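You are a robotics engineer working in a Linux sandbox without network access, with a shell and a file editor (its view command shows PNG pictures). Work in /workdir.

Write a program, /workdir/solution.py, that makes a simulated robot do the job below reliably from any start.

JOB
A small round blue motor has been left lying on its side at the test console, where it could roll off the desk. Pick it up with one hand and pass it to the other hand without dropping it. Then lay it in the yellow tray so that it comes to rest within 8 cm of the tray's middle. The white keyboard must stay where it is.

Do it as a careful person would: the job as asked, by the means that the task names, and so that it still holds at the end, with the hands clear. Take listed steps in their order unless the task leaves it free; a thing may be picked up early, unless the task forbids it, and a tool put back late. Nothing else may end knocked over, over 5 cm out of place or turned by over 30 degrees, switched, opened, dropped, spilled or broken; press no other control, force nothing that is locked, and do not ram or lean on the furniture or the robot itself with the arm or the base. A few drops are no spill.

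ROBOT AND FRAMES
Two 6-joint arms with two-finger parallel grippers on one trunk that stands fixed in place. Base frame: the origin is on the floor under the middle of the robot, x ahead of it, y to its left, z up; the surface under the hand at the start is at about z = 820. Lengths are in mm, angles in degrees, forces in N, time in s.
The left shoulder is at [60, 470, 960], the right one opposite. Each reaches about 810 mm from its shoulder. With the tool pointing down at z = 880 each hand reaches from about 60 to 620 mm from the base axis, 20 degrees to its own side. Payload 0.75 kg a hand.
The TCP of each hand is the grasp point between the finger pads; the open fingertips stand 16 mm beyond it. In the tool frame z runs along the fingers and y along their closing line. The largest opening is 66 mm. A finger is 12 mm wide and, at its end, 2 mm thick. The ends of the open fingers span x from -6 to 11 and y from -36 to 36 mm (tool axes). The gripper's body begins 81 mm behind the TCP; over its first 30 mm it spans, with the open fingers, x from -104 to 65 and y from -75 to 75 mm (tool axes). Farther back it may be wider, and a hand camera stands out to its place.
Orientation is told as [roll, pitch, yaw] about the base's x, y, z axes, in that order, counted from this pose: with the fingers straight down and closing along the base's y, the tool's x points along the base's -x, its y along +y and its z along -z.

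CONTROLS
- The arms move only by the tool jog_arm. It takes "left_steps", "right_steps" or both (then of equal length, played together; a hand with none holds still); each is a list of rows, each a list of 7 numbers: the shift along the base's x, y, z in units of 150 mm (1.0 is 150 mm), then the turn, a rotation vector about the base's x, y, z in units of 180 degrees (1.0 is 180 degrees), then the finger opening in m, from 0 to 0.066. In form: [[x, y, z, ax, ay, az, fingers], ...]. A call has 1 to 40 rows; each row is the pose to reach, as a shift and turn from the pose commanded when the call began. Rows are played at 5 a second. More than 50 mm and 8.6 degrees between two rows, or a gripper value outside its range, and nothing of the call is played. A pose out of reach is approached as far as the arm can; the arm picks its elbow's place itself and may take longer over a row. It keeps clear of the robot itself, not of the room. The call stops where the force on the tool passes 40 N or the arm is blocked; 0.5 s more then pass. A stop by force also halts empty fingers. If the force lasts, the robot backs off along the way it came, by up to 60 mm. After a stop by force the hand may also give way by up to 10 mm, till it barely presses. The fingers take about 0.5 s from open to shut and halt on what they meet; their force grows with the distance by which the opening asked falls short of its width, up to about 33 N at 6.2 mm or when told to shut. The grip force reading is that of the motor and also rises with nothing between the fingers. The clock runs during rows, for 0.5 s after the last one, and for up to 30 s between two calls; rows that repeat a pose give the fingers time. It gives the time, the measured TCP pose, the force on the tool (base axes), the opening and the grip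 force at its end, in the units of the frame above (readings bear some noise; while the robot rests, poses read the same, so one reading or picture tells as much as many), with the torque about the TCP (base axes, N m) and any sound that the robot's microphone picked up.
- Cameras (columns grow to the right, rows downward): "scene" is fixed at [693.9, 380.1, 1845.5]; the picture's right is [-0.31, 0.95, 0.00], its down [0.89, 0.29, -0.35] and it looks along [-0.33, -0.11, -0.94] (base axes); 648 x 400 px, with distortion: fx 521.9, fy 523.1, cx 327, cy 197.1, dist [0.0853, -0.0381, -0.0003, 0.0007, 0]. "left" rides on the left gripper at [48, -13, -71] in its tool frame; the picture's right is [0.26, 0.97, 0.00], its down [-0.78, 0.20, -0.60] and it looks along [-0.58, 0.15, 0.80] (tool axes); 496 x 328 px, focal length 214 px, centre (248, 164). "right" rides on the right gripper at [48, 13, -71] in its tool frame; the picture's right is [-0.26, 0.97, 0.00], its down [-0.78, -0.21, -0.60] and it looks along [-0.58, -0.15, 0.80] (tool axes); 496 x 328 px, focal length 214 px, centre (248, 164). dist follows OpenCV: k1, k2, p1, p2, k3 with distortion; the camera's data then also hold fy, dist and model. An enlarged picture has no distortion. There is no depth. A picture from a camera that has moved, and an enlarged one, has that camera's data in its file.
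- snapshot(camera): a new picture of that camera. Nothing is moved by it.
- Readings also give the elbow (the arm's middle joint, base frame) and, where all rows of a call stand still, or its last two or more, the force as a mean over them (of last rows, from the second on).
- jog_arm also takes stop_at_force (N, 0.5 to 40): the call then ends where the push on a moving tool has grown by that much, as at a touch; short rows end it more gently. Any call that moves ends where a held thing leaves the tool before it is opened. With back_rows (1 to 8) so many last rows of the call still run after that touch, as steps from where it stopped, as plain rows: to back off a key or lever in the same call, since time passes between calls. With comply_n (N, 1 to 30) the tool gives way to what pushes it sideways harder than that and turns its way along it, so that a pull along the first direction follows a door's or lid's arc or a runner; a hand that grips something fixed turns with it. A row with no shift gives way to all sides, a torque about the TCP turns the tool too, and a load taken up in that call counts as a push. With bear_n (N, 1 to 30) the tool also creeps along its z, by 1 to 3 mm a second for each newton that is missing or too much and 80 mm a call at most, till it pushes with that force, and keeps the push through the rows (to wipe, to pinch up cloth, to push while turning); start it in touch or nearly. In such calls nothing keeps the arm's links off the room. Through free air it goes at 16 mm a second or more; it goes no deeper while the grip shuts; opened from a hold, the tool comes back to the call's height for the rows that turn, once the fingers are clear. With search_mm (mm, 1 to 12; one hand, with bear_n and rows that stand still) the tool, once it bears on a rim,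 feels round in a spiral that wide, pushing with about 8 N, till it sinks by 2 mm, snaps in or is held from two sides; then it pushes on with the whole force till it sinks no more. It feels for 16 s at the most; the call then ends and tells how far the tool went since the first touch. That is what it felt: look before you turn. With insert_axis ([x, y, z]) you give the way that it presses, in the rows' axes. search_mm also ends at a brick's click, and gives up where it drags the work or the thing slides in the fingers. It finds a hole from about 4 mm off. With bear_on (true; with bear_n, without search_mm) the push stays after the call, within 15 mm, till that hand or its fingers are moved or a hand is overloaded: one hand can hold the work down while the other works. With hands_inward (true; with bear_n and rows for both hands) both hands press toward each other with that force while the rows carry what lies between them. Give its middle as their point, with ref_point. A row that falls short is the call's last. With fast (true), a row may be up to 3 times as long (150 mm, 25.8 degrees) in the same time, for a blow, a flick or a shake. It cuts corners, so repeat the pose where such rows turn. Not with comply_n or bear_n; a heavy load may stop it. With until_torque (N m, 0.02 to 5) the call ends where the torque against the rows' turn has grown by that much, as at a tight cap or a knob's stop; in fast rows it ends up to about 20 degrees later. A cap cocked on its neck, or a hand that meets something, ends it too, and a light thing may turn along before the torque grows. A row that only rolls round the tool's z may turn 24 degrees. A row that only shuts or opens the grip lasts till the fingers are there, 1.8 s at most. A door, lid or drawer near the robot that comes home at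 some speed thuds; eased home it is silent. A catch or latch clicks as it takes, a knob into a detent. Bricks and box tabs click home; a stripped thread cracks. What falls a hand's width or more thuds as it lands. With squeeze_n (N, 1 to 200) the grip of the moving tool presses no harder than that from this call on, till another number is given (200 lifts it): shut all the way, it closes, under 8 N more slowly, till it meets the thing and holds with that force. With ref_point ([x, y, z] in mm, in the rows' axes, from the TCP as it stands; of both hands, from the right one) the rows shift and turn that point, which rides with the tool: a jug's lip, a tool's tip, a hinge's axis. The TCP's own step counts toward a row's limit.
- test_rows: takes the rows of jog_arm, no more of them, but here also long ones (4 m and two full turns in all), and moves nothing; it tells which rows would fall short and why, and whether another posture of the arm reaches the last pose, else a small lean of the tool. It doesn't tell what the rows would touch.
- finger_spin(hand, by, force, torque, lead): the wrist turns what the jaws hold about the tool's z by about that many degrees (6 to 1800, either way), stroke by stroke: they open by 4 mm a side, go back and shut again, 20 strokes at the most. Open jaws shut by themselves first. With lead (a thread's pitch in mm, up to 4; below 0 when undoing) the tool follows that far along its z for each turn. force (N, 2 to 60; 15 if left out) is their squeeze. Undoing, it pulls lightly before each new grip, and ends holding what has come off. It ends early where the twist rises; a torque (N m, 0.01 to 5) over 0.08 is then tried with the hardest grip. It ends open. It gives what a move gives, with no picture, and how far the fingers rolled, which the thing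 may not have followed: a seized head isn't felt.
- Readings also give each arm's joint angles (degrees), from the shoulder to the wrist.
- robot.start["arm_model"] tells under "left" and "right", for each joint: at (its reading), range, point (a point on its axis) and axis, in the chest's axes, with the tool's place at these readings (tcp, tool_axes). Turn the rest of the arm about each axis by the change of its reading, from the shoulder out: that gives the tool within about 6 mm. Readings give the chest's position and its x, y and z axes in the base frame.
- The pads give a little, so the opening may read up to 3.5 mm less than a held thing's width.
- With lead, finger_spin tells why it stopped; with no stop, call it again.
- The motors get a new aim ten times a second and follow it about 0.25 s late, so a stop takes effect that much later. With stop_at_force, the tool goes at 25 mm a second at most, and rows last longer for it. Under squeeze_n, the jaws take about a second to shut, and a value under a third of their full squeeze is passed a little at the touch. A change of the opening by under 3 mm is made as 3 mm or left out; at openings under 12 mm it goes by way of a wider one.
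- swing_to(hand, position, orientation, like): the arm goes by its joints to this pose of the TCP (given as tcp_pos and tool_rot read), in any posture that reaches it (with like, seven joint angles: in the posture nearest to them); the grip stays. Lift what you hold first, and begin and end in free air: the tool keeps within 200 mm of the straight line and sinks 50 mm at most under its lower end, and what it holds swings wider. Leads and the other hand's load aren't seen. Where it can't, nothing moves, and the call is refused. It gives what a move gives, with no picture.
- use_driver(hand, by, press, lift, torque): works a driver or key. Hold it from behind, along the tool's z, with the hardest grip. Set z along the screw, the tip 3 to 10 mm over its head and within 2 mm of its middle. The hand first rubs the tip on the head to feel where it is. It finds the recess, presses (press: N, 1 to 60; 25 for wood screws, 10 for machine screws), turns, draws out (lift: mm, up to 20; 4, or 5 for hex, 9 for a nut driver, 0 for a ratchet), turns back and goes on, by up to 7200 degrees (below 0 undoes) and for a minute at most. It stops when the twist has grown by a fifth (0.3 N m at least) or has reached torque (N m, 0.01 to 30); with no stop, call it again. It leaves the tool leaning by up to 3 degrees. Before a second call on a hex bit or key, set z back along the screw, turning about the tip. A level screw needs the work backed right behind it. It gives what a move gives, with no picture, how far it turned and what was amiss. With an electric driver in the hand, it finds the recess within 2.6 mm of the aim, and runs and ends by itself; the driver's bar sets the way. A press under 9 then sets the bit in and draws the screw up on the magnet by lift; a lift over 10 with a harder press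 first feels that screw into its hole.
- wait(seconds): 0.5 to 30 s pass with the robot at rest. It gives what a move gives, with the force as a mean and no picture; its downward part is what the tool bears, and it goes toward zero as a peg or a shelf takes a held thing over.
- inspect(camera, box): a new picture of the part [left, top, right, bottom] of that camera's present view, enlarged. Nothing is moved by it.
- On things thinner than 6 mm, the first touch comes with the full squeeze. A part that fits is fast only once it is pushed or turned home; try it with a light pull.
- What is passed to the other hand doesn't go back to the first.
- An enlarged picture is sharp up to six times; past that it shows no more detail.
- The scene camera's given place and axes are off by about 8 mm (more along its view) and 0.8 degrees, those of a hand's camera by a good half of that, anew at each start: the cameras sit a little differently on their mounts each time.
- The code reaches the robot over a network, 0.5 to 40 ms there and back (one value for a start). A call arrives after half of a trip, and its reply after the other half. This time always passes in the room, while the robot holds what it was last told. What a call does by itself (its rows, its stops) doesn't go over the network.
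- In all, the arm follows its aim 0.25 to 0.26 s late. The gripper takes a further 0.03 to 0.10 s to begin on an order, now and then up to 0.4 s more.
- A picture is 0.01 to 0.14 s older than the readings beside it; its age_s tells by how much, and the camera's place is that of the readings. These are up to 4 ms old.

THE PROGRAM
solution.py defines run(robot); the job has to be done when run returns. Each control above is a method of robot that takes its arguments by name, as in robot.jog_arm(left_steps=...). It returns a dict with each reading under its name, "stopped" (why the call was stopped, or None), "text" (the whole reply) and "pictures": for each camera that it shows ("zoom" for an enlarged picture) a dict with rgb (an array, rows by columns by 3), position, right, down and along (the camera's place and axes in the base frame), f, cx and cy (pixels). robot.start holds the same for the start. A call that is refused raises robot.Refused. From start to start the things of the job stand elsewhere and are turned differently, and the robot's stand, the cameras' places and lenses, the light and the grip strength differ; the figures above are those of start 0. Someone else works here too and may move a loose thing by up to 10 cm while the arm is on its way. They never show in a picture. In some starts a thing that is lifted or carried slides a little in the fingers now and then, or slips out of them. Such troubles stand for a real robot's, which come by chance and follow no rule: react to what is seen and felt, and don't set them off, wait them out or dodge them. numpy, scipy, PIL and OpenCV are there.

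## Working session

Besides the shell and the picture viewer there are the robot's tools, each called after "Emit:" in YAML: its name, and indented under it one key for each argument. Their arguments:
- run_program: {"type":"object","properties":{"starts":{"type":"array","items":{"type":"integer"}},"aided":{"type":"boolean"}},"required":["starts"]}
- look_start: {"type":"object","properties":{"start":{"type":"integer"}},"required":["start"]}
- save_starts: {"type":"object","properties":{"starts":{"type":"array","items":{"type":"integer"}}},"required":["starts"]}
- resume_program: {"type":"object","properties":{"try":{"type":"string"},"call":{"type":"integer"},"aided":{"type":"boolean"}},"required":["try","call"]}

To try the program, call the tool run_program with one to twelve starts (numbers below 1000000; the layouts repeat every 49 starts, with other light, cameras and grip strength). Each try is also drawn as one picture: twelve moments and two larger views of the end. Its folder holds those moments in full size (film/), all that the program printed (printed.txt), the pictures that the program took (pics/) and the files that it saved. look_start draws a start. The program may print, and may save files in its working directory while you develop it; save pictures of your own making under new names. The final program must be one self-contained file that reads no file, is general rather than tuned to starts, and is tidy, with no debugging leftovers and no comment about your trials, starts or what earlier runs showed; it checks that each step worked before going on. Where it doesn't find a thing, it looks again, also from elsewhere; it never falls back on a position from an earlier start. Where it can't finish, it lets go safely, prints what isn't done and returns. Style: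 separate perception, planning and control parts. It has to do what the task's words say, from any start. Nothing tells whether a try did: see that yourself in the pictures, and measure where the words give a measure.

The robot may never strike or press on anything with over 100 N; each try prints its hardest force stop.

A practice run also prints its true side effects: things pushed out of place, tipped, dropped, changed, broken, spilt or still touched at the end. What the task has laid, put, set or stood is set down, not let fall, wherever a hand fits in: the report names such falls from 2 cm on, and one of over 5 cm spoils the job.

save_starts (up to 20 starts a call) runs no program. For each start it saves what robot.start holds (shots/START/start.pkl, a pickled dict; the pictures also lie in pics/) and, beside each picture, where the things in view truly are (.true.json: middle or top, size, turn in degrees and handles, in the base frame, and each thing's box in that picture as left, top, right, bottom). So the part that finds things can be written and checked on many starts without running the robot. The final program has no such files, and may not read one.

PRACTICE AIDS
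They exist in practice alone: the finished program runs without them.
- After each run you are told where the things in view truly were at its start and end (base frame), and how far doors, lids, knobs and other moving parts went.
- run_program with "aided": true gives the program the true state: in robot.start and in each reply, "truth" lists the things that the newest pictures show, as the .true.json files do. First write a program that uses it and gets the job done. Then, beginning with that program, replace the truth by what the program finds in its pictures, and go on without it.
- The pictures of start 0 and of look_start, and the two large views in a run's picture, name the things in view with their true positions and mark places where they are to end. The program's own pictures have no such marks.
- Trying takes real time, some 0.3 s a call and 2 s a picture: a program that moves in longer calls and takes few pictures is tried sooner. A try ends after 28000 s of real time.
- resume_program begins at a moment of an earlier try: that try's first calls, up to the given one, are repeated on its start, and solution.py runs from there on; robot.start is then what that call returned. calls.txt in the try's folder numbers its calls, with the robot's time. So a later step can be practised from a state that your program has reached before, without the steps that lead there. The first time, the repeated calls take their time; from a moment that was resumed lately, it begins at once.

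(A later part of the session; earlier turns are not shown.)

```bash
cd /workdir && ls && ls dev && wc -l src/* && cat src/0_head.py src/1_perception.py
```

```text
dev
pics
runs
shots
solution.py
src
start0
base.py
build.sh
col.py
dims.py
e1.py
exp1.py
exp2.py
exp3.py
exp4.py
exph.py
fing.py
hyst.py
hyst2.py
kin.py
lag.py
load.py
m.png
m0.png
mont.py
old_planning.txt
orig.py
orig2.py
pics.py
sheet0.png
sheet1.png
sheet2.png
sheet3.png
sheet4.png
show.sh
src_v1
stops.py
sub.py
t_lay.py
t_plan.py
t_scene.py
tab.py
tail.py
torq.py
v1.py
v2.py
vm.py
zerr.py
  139 src/0_head.py
  293 src/1_perception.py
  362 src/2_planning.py
  299 src/3_control.py
  197 src/4_job.py
 1290 total
"""Pick up the blue motor with the left hand, pass it to the right hand, lay it in the yellow tray.

The left hand takes the motor near one end and leans away from the other, which the right hand
then takes from the opposite side. Lengths are in mm and angles in degrees. An orientation is a
matrix whose columns are the axes of the tool (or thing) in the base frame.
"""
import itertools
from dataclasses import dataclass, field, replace
from functools import partial

import cv2
import numpy as np
from scipy.ndimage import map_coordinates
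from scipy.optimize import least_squares
from scipy.spatial import cKDTree
from scipy.spatial.transform import Rotation

# ======================================================================================
# Sizes and geometry
# ======================================================================================

DESK_Z = 820.0
MOTOR_RADIUS = 21.0
CAN_HALF = 32.0                            # half the length of the motor's blue can
CAP_END = 40.0                             # from the can's middle to the end of the black cap
TERMINAL_END = 47.0                        # ... to the end of the terminals on the cap
SHAFT_END = 58.0                           # ... to the end of the shaft, on the other side
MIDDLE = (SHAFT_END - CAP_END) / 2         # ... to the middle of the whole motor
TRAY_SIZE = np.array([228.0, 168.0, 40.0])  # over its rim
TRAY_WALL = 13.0
TRAY_FLOOR = 8.0
KEYBOARD_SIZE = np.array([450.0, 136.0, 22.0])
OPEN = 66.0                                # the largest opening of a gripper
FINGERTIP = 16.0                           # how far the fingertips stand beyond the TCP

LEFTWARD = np.array([0.0, 1.0, 0.0])
UP = np.array([0.0, 0.0, 1.0])
TOOL_DOWN = np.diag([-1.0, 1.0, -1.0])     # the orientation that reads [0, 0, 0]


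class Trouble(Exception):
    """A step did not work."""


def unit(vector):
    return np.asarray(vector, float) / np.linalg.norm(vector)


def yaw_of(vector):
    return np.degrees(np.arctan2(vector[1], vector[0]))


def heading(yaw):
    return np.array([np.cos(np.radians(yaw)), np.sin(np.radians(yaw)), 0.0])


def turn(axis, angle):
    return cv2.Rodrigues(np.asarray(axis, float) * np.radians(angle))[0]


def turn_between(start, end):
    """The rotation vector that takes one orientation to another."""
    return Rotation.from_matrix(end @ start.T).as_rotvec(degrees=True)


def across(vector, axis):
    """The part of a vector that is square to a unit axis."""
    return vector - axis * (vector @ axis)


def minimise(residuals, start, step, rounds, bounds=(-np.inf, np.inf)):
    """The parameters with the least squared residuals, and that sum; slopes are taken over a step."""
    def slopes(values):
        return np.column_stack([(residuals(values + change) - residuals(values - change)) / (2 * step)
                                for change in step * np.eye(len(values))])

    fit = least_squares(residuals, np.asarray(start, float), slopes, bounds, max_nfev=rounds, ftol=1e-3)
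    return fit.x, 2 * fit.cost


@dataclass(frozen=True)
class Pose:
    pos: np.ndarray
    rot: np.ndarray

    def to_base(self, points):
        return self.pos + np.asarray(points) @ self.rot.T

    def to_local(self, points):
        return (np.asarray(points) - self.pos) @ self.rot

    def shifted(self, shift):
        return Pose(self.pos + shift, self.rot)

    def backed(self, distance):
        """The pose that lies so far back along its own z."""
        return self.shifted(-distance * self.rot[:, 2])

    def towards(self, other, share):
        return Pose(self.pos + share * (other.pos - self.pos),
                    turn(turn_between(self.rot, other.rot), share) @ self.rot)


@dataclass(frozen=True)
class Motor:
    centre: np.ndarray                     # the middle of the blue can
    axis: np.ndarray                       # from the cap to the shaft
    top: np.ndarray = field(default_factory=UP.copy)   # the side that was up, opposite its flat foot

    def middle(self):
        return self.centre + MIDDLE * self.axis

    def shifted(self, shift):
        return replace(self, centre=self.centre + shift)

    def to_local(self, pose):
        return Motor(pose.to_local(self.centre), self.axis @ pose.rot, self.top @ pose.rot)

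    def to_base(self, pose):
        return Motor(pose.to_base(self.centre), pose.rot @ self.axis, pose.rot @ self.top)


@dataclass(frozen=True)
class Box:
    pose: Pose                             # of the middle of its underside
    size: np.ndarray

    def shifted(self, shift):
        return Box(self.pose.shifted(shift), self.size)

    def covers(self, point):
        return bool(np.all(np.abs(self.pose.to_local(point)[:2]) < self.size[:2] / 2))

    def distance(self, points):
        """How far each point lies outside the box; negative within it."""
        beyond = np.abs(self.pose.to_local(points) - self.size[2] / 2 * UP) - self.size / 2
        return np.linalg.norm(np.maximum(beyond, 0), axis=-1) + np.minimum(beyond.max(axis=-1), 0)


# ======================================================================================
# Perception
# ======================================================================================

class View:
    """A picture without distortion, with the pinhole camera that took it."""

    def __init__(self, picture, shift=None):
        """A hand's camera comes with the shift to its true place; the fixed camera has none."""
        self.height_doubt, self.tilt_doubt = (3.0, 1.0) if shift is None else (25.0, 6.0)
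        self.focal = np.array([picture["f"], picture.get("fy", picture["f"])])
        self.middle = np.array([picture["cx"], picture["cy"]]) - 0.5
        self.pose = Pose(np.asarray(picture["position"]) + (0.0 if shift is None else shift),
                         np.column_stack([picture["right"], picture["down"], picture["along"]]))
        rgb = np.ascontiguousarray(picture["rgb"], np.uint8)
        if "dist" in picture:
            lens = np.eye(3)
            lens[[0, 1], [0, 1]], lens[:2, 2] = self.focal, self.middle
            rgb = cv2.undistort(rgb, lens, np.asarray(picture["dist"], float))
        self.rgb = cv2.GaussianBlur(rgb.astype(np.float32), (0, 0), 0.7)
        self.size = np.array(rgb.shape[1::-1])

    def project(self, points):
        local = self.pose.to_local(points)
        return local[..., :2] / np.maximum(local[..., 2:], 1.0) * self.focal + self.middle

    def ray(self, pixel):
        """The way to a pixel, scaled to a depth of one."""
        return self.pose.rot @ np.append((pixel - self.middle) / self.focal, 1.0)

    def at_height(self, pixel, height):
        ray = self.ray(pixel)
        return self.pose.pos + ray * (height - self.pose.pos[2]) / min(ray[2], -1e-3)

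    def slid_to(self, point, height):
        """The point at a height that looks the same as another."""
        return self.at_height(self.project(point), height)

    def mm_per_pixel(self, point):
        return max(self.pose.to_local(point)[2], 1.0) / self.focal[0]

    def window(self, centre, radius):
        """The part of the picture round a ball, as inspect() takes it; None if out of view."""
        pixel = self.project(centre)
        if np.any(pixel < 0) or np.any(pixel > self.size):
            return None
        half = self.size / 2 * np.clip(2 * radius / self.mm_per_pixel(centre) / self.size[1], 1 / 6, 1)
        pixel = np.clip(pixel, half, self.size - half)
        return [int(round(value)) for value in (*(pixel - half), *(pixel + half))]


def sample(image, pixels):
    return map_coordinates(image, [pixels[..., 1], pixels[..., 0]], order=1, mode="nearest")


def not_black(rgb):
    """Low on black plastic, higher on anything bright or coloured."""
    return np.sqrt(3 * rgb.max(axis=2) - 2 * rgb.min(axis=2))


def motor_blue(rgb):
    red, green, blue = np.moveaxis(rgb, 2, 0)
    return (blue > 1.55 * red + 7) & (blue > 1.25 * green + 3) & (green - red < 0.5 * (blue - red))


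def tray_yellow(rgb):
    red, green, blue = np.moveaxis(rgb, 2, 0)
    return (green > 2.0 * blue + 14) & (green > 0.56 * red) & (green < 1.1 * red)


def keyboard_white(rgb):
    low = rgb.min(axis=2)
    return (low > 0.45 * np.percentile(low, 98)) & (low > 0.7 * rgb.max(axis=2))


def blobs(mask, gap, least):
    """The largest patches of a mask, each as a mask; parts up to a gap apart count as one."""
    mask = cv2.medianBlur(mask.astype(np.uint8), 3)
    joined = cv2.dilate(mask, np.ones((gap, gap), np.uint8))
    labels = cv2.connectedComponents(joined)[1] * mask
    areas = np.bincount(labels.ravel())[1:]
    patches = [labels == index + 1 for index in np.argsort(-areas)[:6] if areas[index] >= least]
    return [patch for patch in patches if len(rim_of(patch)[0]) > 15]


def middle_of(blob):
    return np.argwhere(blob).mean(axis=0)[::-1]


def rim_of(blob, count=160):
    """Pixels on a patch's outline, without those where the picture ends, and their spacing."""
    rim = np.vstack(cv2.findContours(blob.astype(np.uint8), cv2.RETR_EXTERNAL, cv2.CHAIN_APPROX_NONE)[0])[:, 0]
    rim = rim[np.all((rim > 1) & (rim < np.array(blob.shape[::-1]) - 2), axis=1)]
    stride = max(1, len(rim) // count)
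    return rim[::stride].astype(float), 1.1 * stride


def outside(polygons, pixels):
    """How far the outer side of each pixel lies outside the nearest polygon; negative within."""
    misses = np.array([[0.5 - cv2.pointPolygonTest(polygon, pixel, True) for pixel in pixels.tolist()]
                       for polygon in map(np.float32, polygons)])
    return misses[np.abs(misses).argmin(axis=0), np.arange(len(pixels))]


def fit_outline(outlines, blob, spread, pixel_size, noise, widths=(12, 4, 1.5)):
    """Find the parameters, near zero within their spread, whose outlines run along a patch's rim.

    Rim pixels that miss by more than a width (times the noise) count for little, least of all
    inside, where something may hide the thing. Gives the parameters and a score from 0 to 1 for
    how much of the first outline the patch confirms.
    """
    def residuals(change, width):
        miss = outside(outlines(change), rim) * pixel_size / width
        loss = np.where(miss > 0, np.log1p(miss ** 2), miss ** 2 / (1 + miss ** 2))
        return np.concatenate([np.sign(miss) * np.sqrt(loss), 3 * change / spread * noise / width])

    rim, spacing = rim_of(blob)
    change = np.zeros(len(spread))
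    for width in widths:
        change = minimise(partial(residuals, width=width * noise), change, 0.02, 15)[0]
    polygons = outlines(change)
    matched = np.sum(np.abs(outside(polygons, rim)) * pixel_size < 2 * noise) * spacing
    corners = np.round(np.clip(polygons[0], -5e3, 5e3)).astype(np.int32)
    shape = cv2.fillPoly(np.zeros(blob.shape, np.uint8), [corners], 1)
    return change, min(matched / max(cv2.arcLength(corners, True), 1), 1) * shape[blob].mean()


def motor_arcs(view, motor):
    """The near and the far half of a ring round the motor, between the edges that a camera sees."""
    towards = across(view.pose.pos - motor.centre, motor.axis)
    front = unit(towards)
    edge = np.arccos(min(MOTOR_RADIUS / np.linalg.norm(towards), 0.99))
    return [MOTOR_RADIUS * (np.outer(np.cos(angles), front) + np.outer(np.sin(angles), np.cross(motor.axis, front)))
            for angles in (np.linspace(-edge, edge, 15), np.linspace(-edge, edge - 2 * np.pi, 21))]


def motor_outlines(view, motor):
    """The outlines of the blue can and of its face by the shaft, as its side may mirror something pale."""
    near, far = motor_arcs(view, motor)
    rear, front = motor.centre - CAN_HALF * motor.axis, motor.centre + CAN_HALF * motor.axis
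    if (view.pose.pos - front) @ motor.axis < 0:
        return [view.project(np.vstack([rear + near, front + near[::-1]]))]
    return [view.project(np.vstack([end + near, front + far[::-1]])) for end in (rear, front)]


def box_outlines(view, box):
    """The outlines of a box and of its top alone, as its sides may lie in deep shade."""
    top = np.array([[-0.5, -0.5, 1], [0.5, -0.5, 1], [0.5, 0.5, 1], [-0.5, 0.5, 1]]) * box.size
    corners = view.project(box.pose.to_base(np.vstack([top, top * [0.96, 0.96, 0]])))
    return [cv2.convexHull(np.float32(corners))[:, 0], corners[:4]]


def fit_motor(view, blob, guess, yaw_doubt, tilt_doubt, widths=(12, 4, 1.5)):
    """The motor whose outline fits a blue patch, and how well (0 to 1)."""
    side = unit(np.cross(UP, guess.axis))
    over = np.cross(guess.axis, side)

    def motor(change):
        return replace(guess, centre=guess.centre + change[:3],
                       axis=unit(guess.axis + np.radians(change[3]) * side + np.radians(change[4]) * over))

    pixel_size = view.mm_per_pixel(guess.centre)
    noise = max(0.4, 0.7 * pixel_size, pixel_size * view.focal[0] / 1200)
    spread = np.array([40, 40, view.height_doubt, yaw_doubt, tilt_doubt])
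    change, score = fit_outline(lambda change: motor_outlines(view, motor(change)), blob, spread, pixel_size,
                                noise, widths)
    return motor(change), score


def cap_shows(view, motor):
    """How much blacker the picture is where the cap should be than beyond the can's other end."""
    band = motor.centre + motor_arcs(view, motor)[0][3:-3]
    reach = (CAN_HALF + CAP_END) / 2 * motor.axis
    level = not_black(view.rgb)
    return np.median(sample(level, view.project(band + reach))) - np.median(sample(level, view.project(band - reach)))


def over_desk(point):
    return 250 < point[0] < 950 and -600 < point[1] < 800


def find_lying_motor(view):
    """The motor where it lies on the desk or on something flat, or None."""
    best, best_score = None, 0.3
    for blob in blobs(motor_blue(view.rgb), 5, 30):
        centre = view.at_height(middle_of(blob), DESK_Z + 35)
        area = blob.sum() * view.mm_per_pixel(centre) ** 2
        if not (over_desk(centre) and 500 < area < 9000):
            continue
        for yaw in (0, 60, 120):
            motor, score = fit_motor(view, blob, Motor(centre, heading(yaw)), 60, view.tilt_doubt)
            if score > best_score and DESK_Z - 20 < motor.centre[2] < DESK_Z + 90:
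                best, best_score = (blob, motor), score
    if best is None:
        return None
    blob, motor = best
    both_ways = [fit_motor(view, blob, replace(motor, axis=way * motor.axis), 60, view.tilt_doubt)[0]
                 for way in (1, -1)]
    return max(both_ways, key=lambda motor: cap_shows(view, motor))


def find_motor_near(view, guess, leeway, tilt_doubt):
    """The motor close to where it is expected, or None."""
    expected = view.project(guess.centre)
    for blob in blobs(motor_blue(view.rgb), 9, 200):
        pixel_size = view.mm_per_pixel(guess.centre)
        if np.linalg.norm(middle_of(blob) - expected) * pixel_size > leeway + CAN_HALF:
            continue
        centred = replace(guess, centre=view.pose.pos + view.ray(middle_of(blob)) * pixel_size * view.focal[0])
        trials = ((guess, (4, 1.5)), (guess, (30, 12, 4, 1.5)), (centred, (12, 4, 1.5)))
        motor, score = max((fit_motor(view, blob, start, 3 * tilt_doubt, tilt_doubt, widths)
                            for start, widths in trials), key=lambda fit: fit[1])
        if score > 0.3 and np.linalg.norm(motor.centre - guess.centre) < leeway:
            return motor
    return None


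def fit_box(view, blob, guess):
    """The box whose outline fits a patch, and how well (0 to 1)."""
    def box(change):
        return replace(guess, pose=Pose(guess.pose.pos + change[:3], turn(change[3:], 1) @ guess.pose.rot))

    pixel_size = view.mm_per_pixel(guess.pose.pos)
    spread = np.array([80, 80, view.height_doubt, view.tilt_doubt, view.tilt_doubt, 60])
    change, score = fit_outline(lambda change: box_outlines(view, box(change)), blob, spread, pixel_size,
                                max(1.0, 0.8 * pixel_size))
    return box(change), score


def find_box(view, mask, size):
    """The box of this size that stands on the desk within a colour mask, set level; or None."""
    best, best_score = None, 0.35
    for blob in blobs(mask, 5, 300):
        centre = view.at_height(middle_of(blob), DESK_Z + size[2] / 2) * [1, 1, 0] + DESK_Z * UP
        covered = blob.sum() * view.mm_per_pixel(centre) ** 2 / (size[0] * size[1])
        if not (over_desk(centre) and 0.2 < covered < 2.0):
            continue
        for yaw in (0, 45, 90, 135):
            box, score = fit_box(view, blob, Box(Pose(centre, turn(UP, yaw)), size))
            if score > best_score:
                best, best_score = box, score
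    if best is None:
        return None
    top = view.slid_to(best.pose.to_base(size[2] * UP), DESK_Z + size[2])
    return Box(Pose(top - size[2] * UP, turn(UP, yaw_of(best.pose.rot[:, 0]))), size)


def find_tray(view):
    return find_box(view, tray_yellow(view.rgb), TRAY_SIZE)


def find_keyboard(view):
    return find_box(view, keyboard_white(view.rgb), KEYBOARD_SIZE)


def finger_edges(opening):
    """Points on the fingers' outline near the tips (tool frame), with the way along and into it."""
    rows = []
    for side in (-1, 1):
        front = np.array([8.4, side * (opening / 2 + 2.5), FINGERTIP])
        rear = np.array([-0.9, side * opening / 2, FINGERTIP])
        front_way, rear_way = np.array([0.21, side * 0.42, -1]), np.array([-0.36, side * 0.1, -1])
        for back in np.linspace(2, 36, 14):
            rows.append([front + back * front_way, front_way, [-1, 0, 0]])
            rows.append([rear + back * rear_way, rear_way, [0, side, 0]])
        rows += [[rear + [forward, 0, 0], [1, 0, 0], [0, side, 0]] for forward in np.linspace(1.4, 7.9, 8)]
    return np.moveaxis(np.array(rows, float), 1, 0)


def camera_shift(shots):
    """How far a hand's camera truly sits from its given place (tool axes), and how sure that is.

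    Each shot is a view, the tool's pose and the opening; the black fingers serve as the target.
    """
    def contrast(shot, shifts, gap):
        view, tool, opening = shot
        points, along, inward = finger_edges(opening)
        pixels = view.project(tool.to_base(points))
        normals = (view.project(tool.to_base(points + 0.1 * along)) - pixels)[:, ::-1] * [1, -1]
        inner = np.sum((view.project(tool.to_base(points + 0.1 * inward)) - pixels) * normals, axis=1)
        normals *= (-gap * np.sign(inner) / np.linalg.norm(normals, axis=1))[:, None]
        pixels = view.project(tool.to_base(points - shifts[:, None]))
        level = not_black(view.rgb)
        return np.tanh((sample(level, pixels + normals) - sample(level, pixels - normals)) / 3).mean(axis=1)

    best = np.zeros(3)
    for span, step, gap in ((18, 2, 3), (2.5, 0.5, 1.5), (0.5, 0.25, 1.5)):
        shifts = best + np.array(list(itertools.product(np.arange(-span, span + step / 2, step), repeat=3)))
        scores = np.mean([contrast(shot, shifts, gap) for shot in shots], axis=0)
        best = shifts[scores.argmax()]
    return best, scores.max()
```

```bash
cd /workdir && cat src/2_planning.py
```

```text
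# ======================================================================================
# Planning
# ======================================================================================

GRIP_POINT = np.array([2.5, 0.0, 0.0])     # the middle of the finger pads, in the tool frame
GRIP_SPOT = 18.0                           # each hand grips about so far from the middle of the body
BODY_MIDDLE = -2.0                         # along the motor's axis, from the can's middle
STANDOFF = 45.0                            # from where a hand closes in on the motor
CARRY = 62.0                               # how high the motor is lifted
PASS_HEIGHT = 105.0                        # of the motor's axis over the desk as it is passed
LET_GO = 54.0                              # the opening that frees the motor
SHOULDER, ELBOW = 1, 2                     # among an arm's six joints
STRAIGHTEST = 21.0                         # the least angle that the elbow is ever given


def lack(value, enough):
    """By how much a value falls short."""
    return np.maximum(enough - value, 0)


class ArmModel:
    """An arm's kinematics, with the elbow up and the wrist unflipped."""

    UPPER_ARM = np.array([59.55, 0.0, 300.0])
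    FOREARM = 300.0
    HAND = 199.7
    SPAN = 601.0                           # shoulder to wrist, with the elbow nearly straight
    EASY_SPAN = 550.0                      # ... and with the elbow well bent
    LOW = np.array([-100.0, -45.0, -90.0, -160.0, 14.0, -165.0])
    HIGH = np.array([100.0, 67.0, 150.0, 160.0, 118.0, 165.0])

    def __init__(self, shoulder):
        self.shoulder = np.asarray(shoulder, float)
        self.side = np.sign(self.shoulder[1])

    def pose(self, joints):
        swing = turn(UP, -self.side * joints[0])
        elbow = self.shoulder + swing @ turn(LEFTWARD, joints[1]) @ self.UPPER_ARM
        forearm = swing @ turn(LEFTWARD, joints[1] + joints[2])
        tool = (forearm @ turn(UP, -self.side * joints[3]) @ turn(LEFTWARD, joints[4])
                @ turn(UP, -self.side * joints[5]))
        return Pose(elbow + self.FOREARM * forearm[:, 2] + self.HAND * tool[:, 2], tool)

    def wrist(self, pose):
        return pose.backed(self.HAND).pos - self.shoulder

    def joints(self, pose):
        """The joint angles for a pose; a pose too far away gives a straight elbow."""
        wrist = self.wrist(pose)
        span, upper = np.linalg.norm(wrist), np.linalg.norm(self.UPPER_ARM)
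        crank = np.degrees(np.arctan2(self.UPPER_ARM[0], self.UPPER_ARM[2]))
        slope, rise, bend = np.degrees(np.arccos(np.clip([
            wrist[2] / span,
            (upper ** 2 + span ** 2 - self.FOREARM ** 2) / (2 * upper * span),
            (span ** 2 - upper ** 2 - self.FOREARM ** 2) / (2 * upper * self.FOREARM)], -1, 1)))
        swing, shoulder, elbow = yaw_of(wrist), slope - rise - crank, bend + crank
        rest = (turn(UP, swing) @ turn(LEFTWARD, shoulder + elbow)).T @ pose.rot
        return np.array([-self.side * swing, shoulder, elbow, -self.side * yaw_of(rest[:, 2]),
                         np.degrees(np.arccos(np.clip(rest[2, 2], -1, 1))),
                         -self.side * yaw_of([-rest[2, 0], rest[2, 1]])])

    def room(self, pose):
        """How far a pose keeps within each limit of the arm, in about degrees."""
        joints = self.joints(pose)
        stretch = (self.SPAN - np.linalg.norm(self.wrist(pose))) / 2.5
        return np.append(np.minimum(joints - self.LOW, self.HIGH - joints), stretch)

    def reaches(self, *poses):
        return all(self.room(pose).min() >= 0 for pose in poses)

    def strain(self, pose):
        """Residuals that grow as the arm nears its limits."""
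        room = self.room(pose)
        return lack(room, 12) / 4 + 2 * lack(room, 2)

    def within_reach(self, pose, span=SPAN - 5):
        """The pose, drawn toward the shoulder if the wrist would be farther from it than a span."""
        wrist = self.wrist(pose)
        return pose.shifted(-lack(span, np.linalg.norm(wrist)) * unit(wrist))

    def lifted(self, pose, height, span=SPAN - 5):
        """The pose so much higher, drawn in level if the wrist would be farther off than a span."""
        pose = pose.shifted(height * UP)
        wrist = self.wrist(pose)
        level = across(wrist, UP)
        return pose.shifted(-lack(np.sqrt(span ** 2 - wrist[2] ** 2), np.linalg.norm(level)) * unit(level))

    def joints_keeping_shoulder(self, pose, start):
        """The joint angles that come nearest to a pose with the shoulder as it is; the tool leans instead."""
        def residuals(others):
            joints = np.insert(others, SHOULDER, start[SHOULDER])
            reached = self.pose(joints)
            return np.array([*(reached.pos - pose.pos), *turn_between(reached.rot, pose.rot),
                             10 * lack(joints[ELBOW], STRAIGHTEST)])

        return np.insert(minimise(residuals, np.delete(start, SHOULDER), 0.05, 20)[0], SHOULDER, start[SHOULDER])

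    def outward(self, point):
        return unit(across(point - self.shoulder, UP))

    def sag(self, joints, loaded):
        """By how much the soft joints yield to the arm's weight and that of the motor."""
        upper = (turn(LEFTWARD, joints[1]) @ self.UPPER_ARM)[0]
        fore = self.FOREARM * np.sin(np.radians(joints[1] + joints[2]))
        hand = self.HAND * self.pose(joints).rot[:, 2] @ heading(-self.side * joints[0])
        shoulder = 3.67 * upper + 2.57 * fore + 0.33 * hand + 0.5 * loaded * (upper + fore + hand)
        return np.array([0, shoulder, fore + 0.6 * hand + 0.4 * loaded * (fore + hand), 0, 0, 0]) / 1000


def finger_points(opening):
    """Points along the edges of both fingers, in the tool frame."""
    back = np.arange(0.0, 70.0, 4.0)
    return np.vstack([np.column_stack([x, side * (opening / 2 + thickness), FINGERTIP - back])
                      for side in (-1, 1)
                      for x in (-0.9 - 0.36 * back, 8.4 + np.maximum(0.21 * back, 0.8 * back - 30))
                      for thickness in (0.1 * back, np.minimum(2.5 + 0.42 * back, 24))])


BODY_POINTS = np.array(
    [[x, y, z] for x in (-25, 25) for y in np.linspace(-75, 75, 13) for z in (-81, -111)]
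    + [[x, y, z] for x, z in ((55, -65), (60, -72), (66, -80), (42, -75)) for y in np.linspace(-24, 24, 5)]
    + [[x, y, z] for x in np.linspace(-104, -40, 5) for y in (-25, 0, 25) for z in (-81, -140)]
    + [[x, y, -200] for x in (-40, 40) for y in (-40, 40)], float)


def hand_points(opening):
    return np.vstack([finger_points(opening), BODY_POINTS])


def motor_points(motor):
    """Points on the motor's surface, in the frame in which it is given."""
    spoke = unit(np.cross(motor.axis, np.eye(3)[np.abs(motor.axis).argmin()]))
    ring = np.array([turn(motor.axis, angle) @ spoke for angle in range(0, 360, 15)])
    rings = ((-TERMINAL_END, 14), (-CAP_END, MOTOR_RADIUS), (0, MOTOR_RADIUS), (CAN_HALF, MOTOR_RADIUS),
             (SHAFT_END - 12, 3), (SHAFT_END, 3))
    return np.vstack([motor.centre + along * motor.axis + radius * ring for along, radius in rings])


@dataclass(frozen=True)
class Desk:
    """The desk top with the things that a hand must keep clear of."""

    tray: Box
    keyboard: Box | None
    height: float = DESK_Z

    def shifted(self, shift):
        return Desk(self.tray.shifted(shift), self.keyboard and self.keyboard.shifted(shift),
                    self.height + shift[2])

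    def level_at(self, point):
        """The height of what a thing would lie on there."""
        if self.tray.covers(point):
            return self.height + TRAY_FLOOR
        return self.height + (KEYBOARD_SIZE[2] if self.keyboard and self.keyboard.covers(point) else 0)

    def wall_gap(self, points):
        """The least distance from some points to the tray's walls."""
        local = self.tray.pose.to_local(points)
        beyond = np.abs(local[:, :2]) - (TRAY_SIZE[:2] - TRAY_WALL) / 2
        sideways = np.abs(beyond.max(axis=1)) - TRAY_WALL / 2
        over = local[:, 2] - TRAY_SIZE[2]
        return np.min(np.hypot(lack(0, sideways), lack(0, over)) - lack(np.maximum(sideways, over), 0))

    def gap(self, points):
        """The least distance from some points to the desk and what stands on it."""
        solids = [Box(self.tray.pose, np.append(TRAY_SIZE[:2], TRAY_FLOOR)), self.keyboard]
        return min(points[:, 2].min() - self.height, self.wall_gap(points),
                   *(solid.distance(points).min() for solid in solids if solid))


@dataclass(frozen=True)
class Grasp:
    """How a hand holds the motor near one of its ends."""

    end: int                               # the hand leaves free the shaft's end (1) or the cap's (-1)
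    camera: int                            # its camera is on the free side (1) or the other (-1)
    lean: float                            # of the tool, away from the free end
    spin: float = 0.0                      # about the motor's axis, from its top
    depth: float = 2.0                     # of the grip point beyond that axis
    opening: float = OPEN
    spot: float = GRIP_SPOT

    def pose(self, motor):
        free = self.end * motor.axis
        inward = turn(free, self.spin) @ unit(across(-motor.top, free))
        cos, sin = np.cos(np.radians(self.lean)), np.sin(np.radians(self.lean))
        x, z = self.camera * (cos * free - sin * inward), cos * inward + sin * free
        rot = np.column_stack([x, np.cross(z, x), z])
        grip = motor.centre + BODY_MIDDLE * motor.axis - self.spot * free + self.depth * inward
        return Pose(grip - rot @ GRIP_POINT, rot)


def free_end(held):
    """Which end of a held motor (tool frame) stands out of the hand."""
    return 1 if held.centre @ held.axis + BODY_MIDDLE > GRIP_POINT @ held.axis else -1


def holding_pose(held, motor, spin):
    """The tool pose that brings a held motor (tool frame) to a place, with the hand so far round it."""
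    def frame(axis, inward):
        return np.column_stack([axis, inward, np.cross(axis, inward)])

    inward = turn(motor.axis, spin) @ unit(across(-UP, motor.axis))
    rot = frame(motor.axis, inward) @ frame(held.axis, unit(across(UP, held.axis))).T
    return Pose(motor.centre - rot @ held.centre, rot)


def sighting_pose(model, grasp, motor):
    """Where the hand's camera sees all of the motor, turned as for the grasp."""
    rot = grasp.pose(motor).rot
    return model.within_reach(Pose(motor.centre - rot @ [-8.0, 0.0, 105.0], rot))


def plan_pick(model, motor, desk, to_pass_on, rough=False, ends=(1, -1)):
    """A grasp for the lying motor and its cost, or None. One to pass on leaves the taker room."""
    camera, best_lean = (1, 20) if to_pass_on else (-1, 30)

    def gaps(grasp):
        pose = grasp.pose(motor)
        fingers = min(desk.gap(pose.backed(back).to_base(finger_points(grasp.opening))) for back in (0, 25))
        return fingers, desk.gap(pose.to_base(BODY_POINTS))

    def residuals(values, end):
        grasp = Grasp(end, camera, *values)
        fingers, body = gaps(grasp)
        return np.array([(grasp.lean - best_lean) / 6, grasp.spin / 12, (2 - grasp.depth) / 2.5,
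                         (OPEN - grasp.opening) / 6, 0.6 * lack(fingers, 5), 2 * lack(fingers, 2),
                         lack(body, 25) / 6, lack(body, 10), *model.strain(grasp.pose(motor))])

    plans = []
    for end, spin in itertools.product(ends, (-20, 20)):
        values, cost = minimise(partial(residuals, end=end), [best_lean, spin, 0, 62], 0.25, 25,
                                ([-5, -40, -8, 52], [45, 40, 2, OPEN]))
        grasp = Grasp(end, camera, *values)
        fingers, body = gaps(grasp)
        if model.room(grasp.pose(motor)).min() > (-20 if rough else -4) and fingers > (-4 if rough else -1) and body > 5:
            plans.append((grasp, cost))
    return min(plans, key=lambda plan: plan[1], default=None)


def plan_lay(model, held, desk):
    """The tool pose that lays the held motor in the tray, near its middle, and its cost; or None."""
    tray, floor = desk.tray.pose, desk.height + TRAY_FLOOR
    body, fingers = motor_points(held), finger_points(LET_GO)

    def pose_for(values):
        x, y, yaw, spin, pitch = values
        axis = unit(heading(yaw) + np.tan(np.radians(pitch)) * UP)
        pose = holding_pose(held, Motor(tray.to_base([x, y, 0]) - MIDDLE * axis, axis), spin)
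        return pose.shifted((floor - pose.to_base(body)[:, 2].min()) * UP)

    def gaps(pose):
        """From motor and fingers to the walls, from the gripper's body to the rim, from fingers to floor."""
        footprint, tips = pose.to_base(body) * [1, 1, 0] + floor * UP, pose.to_base(fingers)
        return (desk.wall_gap(np.vstack([footprint, tips])), desk.wall_gap(pose.to_base(BODY_POINTS)),
                tips[:, 2].min() - floor)

    def residuals(values):
        x, y, yaw, spin, pitch = values
        pose = pose_for(values)
        walls, rim, tips = gaps(pose)
        room_to_roll = np.sin(np.radians(yaw - yaw_of(tray.rot[:, 0])))
        return np.array([x / 16, y / 16, lack(60, np.hypot(x, y)), room_to_roll, spin / 8, pitch / 3,
                         lack(walls, 22) / 3.5, lack(walls, 10), lack(rim, 14) / 4, lack(rim, 4) / 1.5,
                         lack(tips, 2) / 2, *model.strain(pose)])

    ahead = yaw_of(free_end(held) * model.outward(tray.pos))
    plans = [minimise(residuals, [0, 0, ahead + skew, 0, 0], 0.25, 25,
                      ([-70, -70, -720, -25, -14], [70, 70, 720, 25, 14])) for skew in (-40, 0, 40)]
    values, cost = min(plans, key=lambda plan: plan[1])
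    pose = pose_for(values)
    walls, rim, _ = gaps(pose)
    return (pose, cost) if model.reaches(pose) and walls > 2 and rim > -4 else None


def plan_taker_grasp(model, end, desk):
    """The grasp with which an arm can best lay the motor in the tray, or None; far trays need more lean."""
    def cost(grasp):
        motor = Motor(np.zeros(3), heading(0))
        plan = plan_lay(model, motor.to_local(grasp.pose(motor)), desk)
        return plan[1] if plan else np.inf

    best, least = None, np.inf
    for lean, depth in ((30, 2), (38, 0), (46, -2), (52, -2)):
        grasp, extra = Grasp(end, -1, lean, depth=depth, spot=15), ((lean - 30) / 10) ** 2
        if extra < least and (total := cost(grasp) + extra) < least:
            best, least = grasp, total
    return best


def plan_pass(giver, taker, held, grasp, desk):
    """Where the giver offers the motor, low over the tray or near it, and the taker's grasp there.

    The taker comes from the motor's side, so that one of its fingers lies flat on the foot.
    """
    end = free_end(held)

    def meeting(values):
        x, y, height, skew, giver_spin, taker_spin = values
        place = Motor(np.array([x, y, desk.height + height]), end * heading(180 + giver.side * skew))
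        offer = holding_pose(held, place, end * giver.side * giver_spin)
        take = replace(grasp, spin=giver.side * taker_spin)
        return offer, take, take.pose(held.to_base(offer))

    def residuals(values):
        x, y, height, skew, giver_spin, taker_spin = values
        offer, _, taking = meeting(values)
        ways = [unit(across(pose.rot[:, 2], offer.rot @ held.axis)) for pose in (offer, taking)]
        apart = np.degrees(np.arccos(ways[0] @ ways[1]))
        gap = min(desk.gap(pose.to_base(hand_points(OPEN))) for pose in (offer, taking))
        stretch = [np.linalg.norm(arm.wrist(pose)) / 4 - arm.EASY_SPAN / 4 + 3
                   for arm, pose in ((giver, offer), (taker, taking))]
        return np.array([*lack(0, np.array(stretch)), *([x, y] - desk.tray.pose.pos[:2]) / 40, (height - PASS_HEIGHT) / 5, (skew - 30) / 12,
                         (giver_spin - apart / 2) / 8, (taker_spin - 90) / 2, lack(apart, 86), lack(gap, 35) / 4,
                         *giver.strain(offer), *taker.strain(taking),
                         *giver.strain(offer.backed(90)), *taker.strain(taking.backed(100))])

    offer, take, taking = meeting(minimise(residuals, [500, 0, PASS_HEIGHT, 30, 45, 90], 0.25, 25)[0])
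    return (offer, take) if giver.reaches(offer) and taker.reaches(taking) else None


def plan_take(giver_pose, motor, grasp):
    """The taker's grasp, as near the motor's middle as the giver's fingers allow; or None."""
    giver = cKDTree(giver_pose.to_base(np.vstack([hand_points(2 * MOTOR_RADIUS), finger_points(LET_GO)])))

    def gap(spot):
        pose = replace(grasp, spot=spot).pose(motor)
        return giver.query(np.vstack([pose.backed(back).to_base(hand_points(opening)) for back, opening in
                                      ((0, 2 * MOTOR_RADIUS), (0, 54), (0, OPEN), (20, OPEN))]))[0].min()

    spot = min(range(10, 25), key=lambda spot: (spot - 10) ** 2 / 50 + (lack(gap(spot), 17) / 3) ** 2)
    return replace(grasp, spot=spot) if gap(spot) > 5 else None


def plan_look(model, target, distance):
    """A pose from which the hand's camera sees a point from about so far, over its fingertips."""
    def pose_for(values):
        tilt, far = values
        rot = turn(UP, yaw_of(model.outward(target))) @ turn(LEFTWARD, -tilt) @ TOOL_DOWN
        return Pose(target - rot @ ([48, 0, -71] + far * unit([-0.3, 0, 0.95])), rot)

    def residuals(values):
        return np.array([(values[0] - 25) / 10, (values[1] - distance) / 20, *model.strain(pose_for(values))])

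    return model.within_reach(pose_for(minimise(residuals, [25, distance], 0.25, 20)[0]))


def plan_route(model, start, goal, points, desk):
    """Postures along a way between two postures that arches over the things on the desk."""
    shares = np.linspace(0, 1, 25)
    direct = [model.pose(start + share * (goal - start)) for share in shares]
    if desk is None:
        return [model.joints(pose) for pose in direct]
    wanted = min(30, *(desk.gap(pose.to_base(points)) - 3 for pose in (direct[0], direct[-1])))
    for arch in (0, 20, 40, 70, 110):
        poses = [model.lifted(pose, arch * np.sin(np.pi * share)) for pose, share in zip(direct, shares)]
        if min(desk.gap(pose.to_base(points)) for pose in poses) >= wanted:
            return [model.joints(pose) for pose in poses]
    raise Trouble("there is no clear way for the hand")
```

```bash
cd /workdir && cat src/3_control.py
```

```text
# ======================================================================================
# Control
# ======================================================================================

BRISK, GENTLE = 30.0, 10.0                 # top speeds, in mm a row
LONGEST_ROW = 42.0
MOST_ROWS = 40
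STRAINED = 50.0                            # the elbow's angle under which a loaded arm counts as stretched


def gulf(start, end):
    """The length of a row between two poses; a degree counts as five millimetres."""
    return max(np.linalg.norm(end.pos - start.pos), 5 * np.linalg.norm(turn_between(start.rot, end.rot)))


class Rig:
    """The robot with its newest readings and its fixed camera."""

    def __init__(self, robot):
        self.robot = robot
        self.readings = robot.start

    def call(self, control, **arguments):
        try:
            return getattr(self.robot, control)(**arguments)
        except self.robot.Refused as refusal:
            raise Trouble(f"{control} was refused: {refusal}") from refusal

    def act(self, control, **arguments):
        self.readings = self.call(control, **arguments)

    def picture(self, camera, window=None):
        if window is None:
            return self.call("snapshot", camera=camera)["pictures"][camera]
        return self.call("inspect", camera=camera, box=window)["pictures"]["zoom"]

    def look(self, window=None):
        return View(self.picture("scene", window))


class Friction:
    """Where the soft joints come to rest against their command, learnt from each move.

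    Each rests at a bias, give or take a band: it stays short on the side that it came from.
    """

    BAND = np.array([0.18, 1.15, 0.42, 0.22, 0.25, 0.2])

    def __init__(self):
        self.bias, self.band = np.zeros(6), self.BAND.copy()
        self.doubt = np.array([np.diag([0.2, 0.25 * band]) ** 2 for band in self.BAND])

    def offset(self, pull):
        """Posture less command, where each joint is pulled along one way (1), the other (-1) or not (0)."""
        return self.bias - self.band * pull

    def unsettle(self, amount):
        self.doubt[:, 0, 0] += amount ** 2

    def learn(self, offset, pull, noise):
        """A Kalman update for each joint that was pulled along."""
        surprise = offset - self.offset(pull)
        for joint in np.flatnonzero(np.abs(pull) == 1):
            weights = np.array([1, -pull[joint]])
            shared = self.doubt[joint] @ weights
            gain = shared / (weights @ shared + noise ** 2)
            self.doubt[joint] += np.diag([0.04, 0.03]) ** 2 - np.outer(gain, shared)
            self.bias[joint] += gain[0] * surprise[joint]
            self.band[joint] += gain[1] * surprise[joint]
        self.band = np.clip(self.band, 0.5 * self.BAND, 1.5 * self.BAND)


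class Arm:
    """One arm with its gripper and camera."""

    def __init__(self, rig, name):
        self.rig, self.name = rig, name
        start = rig.readings
        self.model = ArmModel(np.add(start["chest position"], start["arm_model"][name]["point"][1]))
        self.friction = Friction()
        self.held = None                   # the motor in the tool frame, while this hand has it
        self.drift = np.zeros(3)           # where this arm reckons things to be, less the fixed camera
        self.opening = OPEN
        self.command = None                # the joint angles last commanded; rows count from there
        self.finger_shots = []
        self.camera_shift = np.zeros(3)
        self.calibrate(start["pictures"][name])

    def reading(self, what):
        return self.rig.readings[f"{self.name}_{what}"]

    @property
    def pose(self):
        rot = Rotation.from_euler("xyz", self.reading("tool_rot"), degrees=True).as_matrix() @ TOOL_DOWN
        return Pose(np.array(self.reading("tcp_pos")), rot)

    @property
    def joints(self):
        return self.model.joints(self.pose)

    @property
    def width(self):
        return self.reading("gripper_width")

    def points(self):
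        """Points on the hand and on what it holds, in the tool frame."""
        return np.vstack([hand_points(OPEN)] + ([motor_points(self.held)] if self.held else []))

    # ---- seeing ----

    def calibrate(self, picture):
        """Refine the camera's place with one more picture of the wide open fingers."""
        if len(self.finger_shots) < 3 and self.width > OPEN - 7:
            self.finger_shots.append((View(picture), self.pose, self.width))
            shift, score = camera_shift(self.finger_shots)
            if score > 0.45:
                self.camera_shift = shift

    def look(self):
        picture = self.rig.picture(self.name)
        self.calibrate(picture)
        return View(picture, self.pose.rot @ self.camera_shift)

    def sight(self, expected, leeway, tilt_doubt):
        """The motor as this hand's camera sees it near an expected place."""
        motor = find_motor_near(self.look(), expected, leeway, tilt_doubt)
        if motor is None:
            raise Trouble(f"the {self.name} hand does not see the motor where it should be")
        return motor

    def carried(self):
        """Where the held motor is; it is measured anew, since it may slide in the fingers."""
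        motor = find_motor_near(self.look(), self.held.to_base(self.pose), 40, 3)
        if motor is not None and abs(motor.to_local(self.pose).centre[1]) < 5:
            self.held = motor.to_local(self.pose)
        return self.held.to_base(self.pose)

    # ---- moving ----

    def sag(self, joints):
        return self.model.sag(joints, self.held is not None)

    def command_for(self, joints, pull):
        return joints - self.sag(joints) - self.friction.offset(pull)

    def went_through(self):
        """Whether the last call ran to its end; a hand that had the motor must still have it."""
        stopped = self.rig.readings["stopped"]
        if stopped:
            self.command = None
        if self.held and self.width < 1.5 * MOTOR_RADIUS:
            self.held = None
            raise Trouble(f"the motor slipped out of the {self.name} hand")
        return not stopped

    def swing(self, command):
        """Give the joints a command outright; False if they are stopped."""
        pose = self.model.pose(command)
        angles = Rotation.from_matrix(pose.rot @ TOOL_DOWN.T).as_euler("xyz", degrees=True)
        self.rig.act("swing_to", hand=self.name, position=pose.pos.tolist(), orientation=angles.tolist(),
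                     like=np.insert(command, ELBOW, 0).tolist())
        self.command = command
        return self.went_through()

    def play(self, commands):
        """Send joint commands as rows; False if they are stopped."""
        if self.command is None and not any(self.swing(self.command_for(self.joints, 0)) for _ in range(3)):
            raise Trouble(f"the {self.name} arm is blocked")
        steps = []
        for last, command in zip([self.command, *commands], commands):
            parts = 1 + int(gulf(self.model.pose(last), self.model.pose(command)) / LONGEST_ROW)
            steps += list(np.linspace(last, command, parts + 1)[1:])
        for first in range(0, len(steps), MOST_ROWS):
            origin, part = self.model.pose(self.command), steps[first:first + MOST_ROWS]
            rows = [[*((pose.pos - origin.pos) / 150).tolist(), *(turn_between(origin.rot, pose.rot) / 180).tolist(),
                     self.opening / 1000] for pose in map(self.model.pose, part)]
            self.rig.act("jog_arm", **{f"{self.name}_steps": rows})
            self.command = part[-1]
            if not self.went_through():
                return False
        return True

    def timed(self, way, speed):
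        """Postures for successive rows along a way, easing in and out, and slower when stretched."""
        poses = [self.model.pose(joints) for joints in way]
        lengths = np.maximum([gulf(*pair) for pair in zip(poses, poses[1:])], 5 * np.abs(np.diff(way[:, ELBOW])))
        marks = np.cumsum([0, *lengths])
        shares = np.linspace(0, 1, int(np.ceil(1.5 * marks[-1] / speed)) + 2)[1:]
        reached = marks[-1] * shares ** 2 * (3 - 2 * shares)
        return np.column_stack([np.interp(reached, marks, angles) for angles in way.T])

    def follow(self, way, speed, free=True):
        """Go through a list of postures, then ease the joints; False if stopped. Free moves teach the friction."""
        start = last = self.joints
        commands, pull = [], np.zeros(6)
        for joints in self.timed(np.array([start, *way]), speed):
            pull = np.clip(pull + (joints - last) / 0.08, -1, 1)
            commands.append(self.command_for(joints, pull))
            last = joints
        if not self.play(commands + 2 * commands[-1:] + [self.command_for(last, 0)]):
            return False
        if free:
            self.friction.unsettle(0.005 * np.linalg.norm(last - start))
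            self.friction.learn(self.joints - self.sag(self.joints) - commands[-1], pull, 0.01 * speed)
        return True

    def hop(self, goal):
        """Go to a posture up and over, so that shoulder and elbow always turn the same way."""
        start, top = self.joints, self.joints
        top[SHOULDER] = min(start[SHOULDER], goal[SHOULDER])
        stages = []
        for rise, pull in ((4, np.sign(top - start)), (6, 0)):
            top[ELBOW] = min(start[ELBOW], max(min(start[ELBOW], goal[ELBOW]) - rise, STRAIGHTEST))
            stages.append(self.command_for(top, pull))
        return all(map(self.swing, [*stages, self.command_for(goal, np.sign(goal - top))]))

    def strained(self, goal):
        """Whether the arm is loaded and nearly stretched, here or at a pose.

        The friction of shoulder and elbow then reads as a collision if they turn against each other.
        """
        return self.held is not None and min(self.joints[ELBOW], self.model.joints(goal)[ELBOW]) < STRAINED

    def way_to(self, goal, keep_shoulder=False):
        """Postures along the straight line to a pose."""
        poses = [self.pose.towards(goal, share) for share in np.linspace(0, 1, 7)[1:]]
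        if keep_shoulder:
            return [self.model.joints_keeping_shoulder(pose, self.joints) for pose in poses[2::3]]
        return [self.model.joints(self.model.within_reach(pose, self.model.SPAN)) for pose in poses]

    def miss(self, goal):
        """How far the tool is from a pose; two degrees count as a millimetre."""
        return max(np.linalg.norm(goal.pos - self.pose.pos), np.linalg.norm(turn_between(self.pose.rot, goal.rot)) / 2)

    def move(self, goal, speed=GENTLE, tolerance=2.0):
        """Go straight to a pose, or as the arm's friction allows, and correct what it falls short by."""
        stops = 0
        for _ in range(4 + 2 * self.strained(goal) + 2):
            wary = stops > 1 or self.strained(goal)
            way = self.way_to(goal, keep_shoulder=wary)
            end = self.model.pose(way[-1])
            if wary and gulf(end, goal) > 20:
                self.hop(self.model.joints(goal))
            elif self.miss(end) > tolerance:
                stops += not self.follow(way, speed)
            else:
                break
        if self.miss(goal) > tolerance + 8:
            raise Trouble(f"the {self.name} hand did not get to its place")

    def travel(self, goal, desk, tolerance=6.0):
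        """Go to a far pose, over the things on the desk."""
        desk = desk and desk.shifted(self.drift)
        for hopping in (False, False, True, False, True, False, True, False):
            if self.miss(goal) <= tolerance:
                return None
            route = plan_route(self.model, self.joints, self.model.joints(goal), self.points(), desk)
            if hopping:
                self.hop(route[len(route) // 3])
            elif self.follow(route, BRISK):
                return self.move(goal, tolerance=tolerance)
        raise Trouble(f"the {self.name} arm is blocked")

    def set_down(self, goal):
        """Lower the hand to about a pose, until it stays behind because what it holds bears on something."""
        above = goal.shifted(40 * UP)
        if strained := self.strained(goal):
            above = self.model.pose(self.model.joints_keeping_shoulder(above, self.model.joints(goal)))
        self.move(above, tolerance=5 if strained else 3)
        for depth in (12, 24, 36):
            way = self.way_to(goal.shifted(-depth * UP), keep_shoulder=strained)
            self.follow(way, GENTLE * 0.8, free=False)
            if self.model.pose(way[-1]).pos[2] + 7 < self.pose.pos[2] < goal.pos[2] + 14:
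                self.play([self.command_for(self.joints, 0)])
                return
        raise Trouble("the motor does not come to bear on the tray's floor")

    # ---- gripping ----

    def set_fingers(self, *openings):
        for opening in openings:
            self.opening = float(opening)
            self.play([self.command_for(self.joints, 0) if self.command is None else self.command])

    def grasp(self, motor):
        """Close on the motor, gently at first, and check that it is between the fingers."""
        self.set_fingers(2 * MOTOR_RADIUS + 7, 2 * MOTOR_RADIUS - 1, 0)
        if not 2 * MOTOR_RADIUS - 5 < self.width < 2 * MOTOR_RADIUS + 9:
            self.set_fingers(OPEN)
            raise Trouble(f"the {self.name} hand did not get hold of the motor")
        self.held = motor.to_local(self.pose)
        self.friction.unsettle(0.2 * self.friction.band)

    def release(self):
        self.held = None
        self.set_fingers(self.width - 2, self.width + 4, max(LET_GO, self.width + 9))
        self.friction.unsettle(0.2 * self.friction.band)
```

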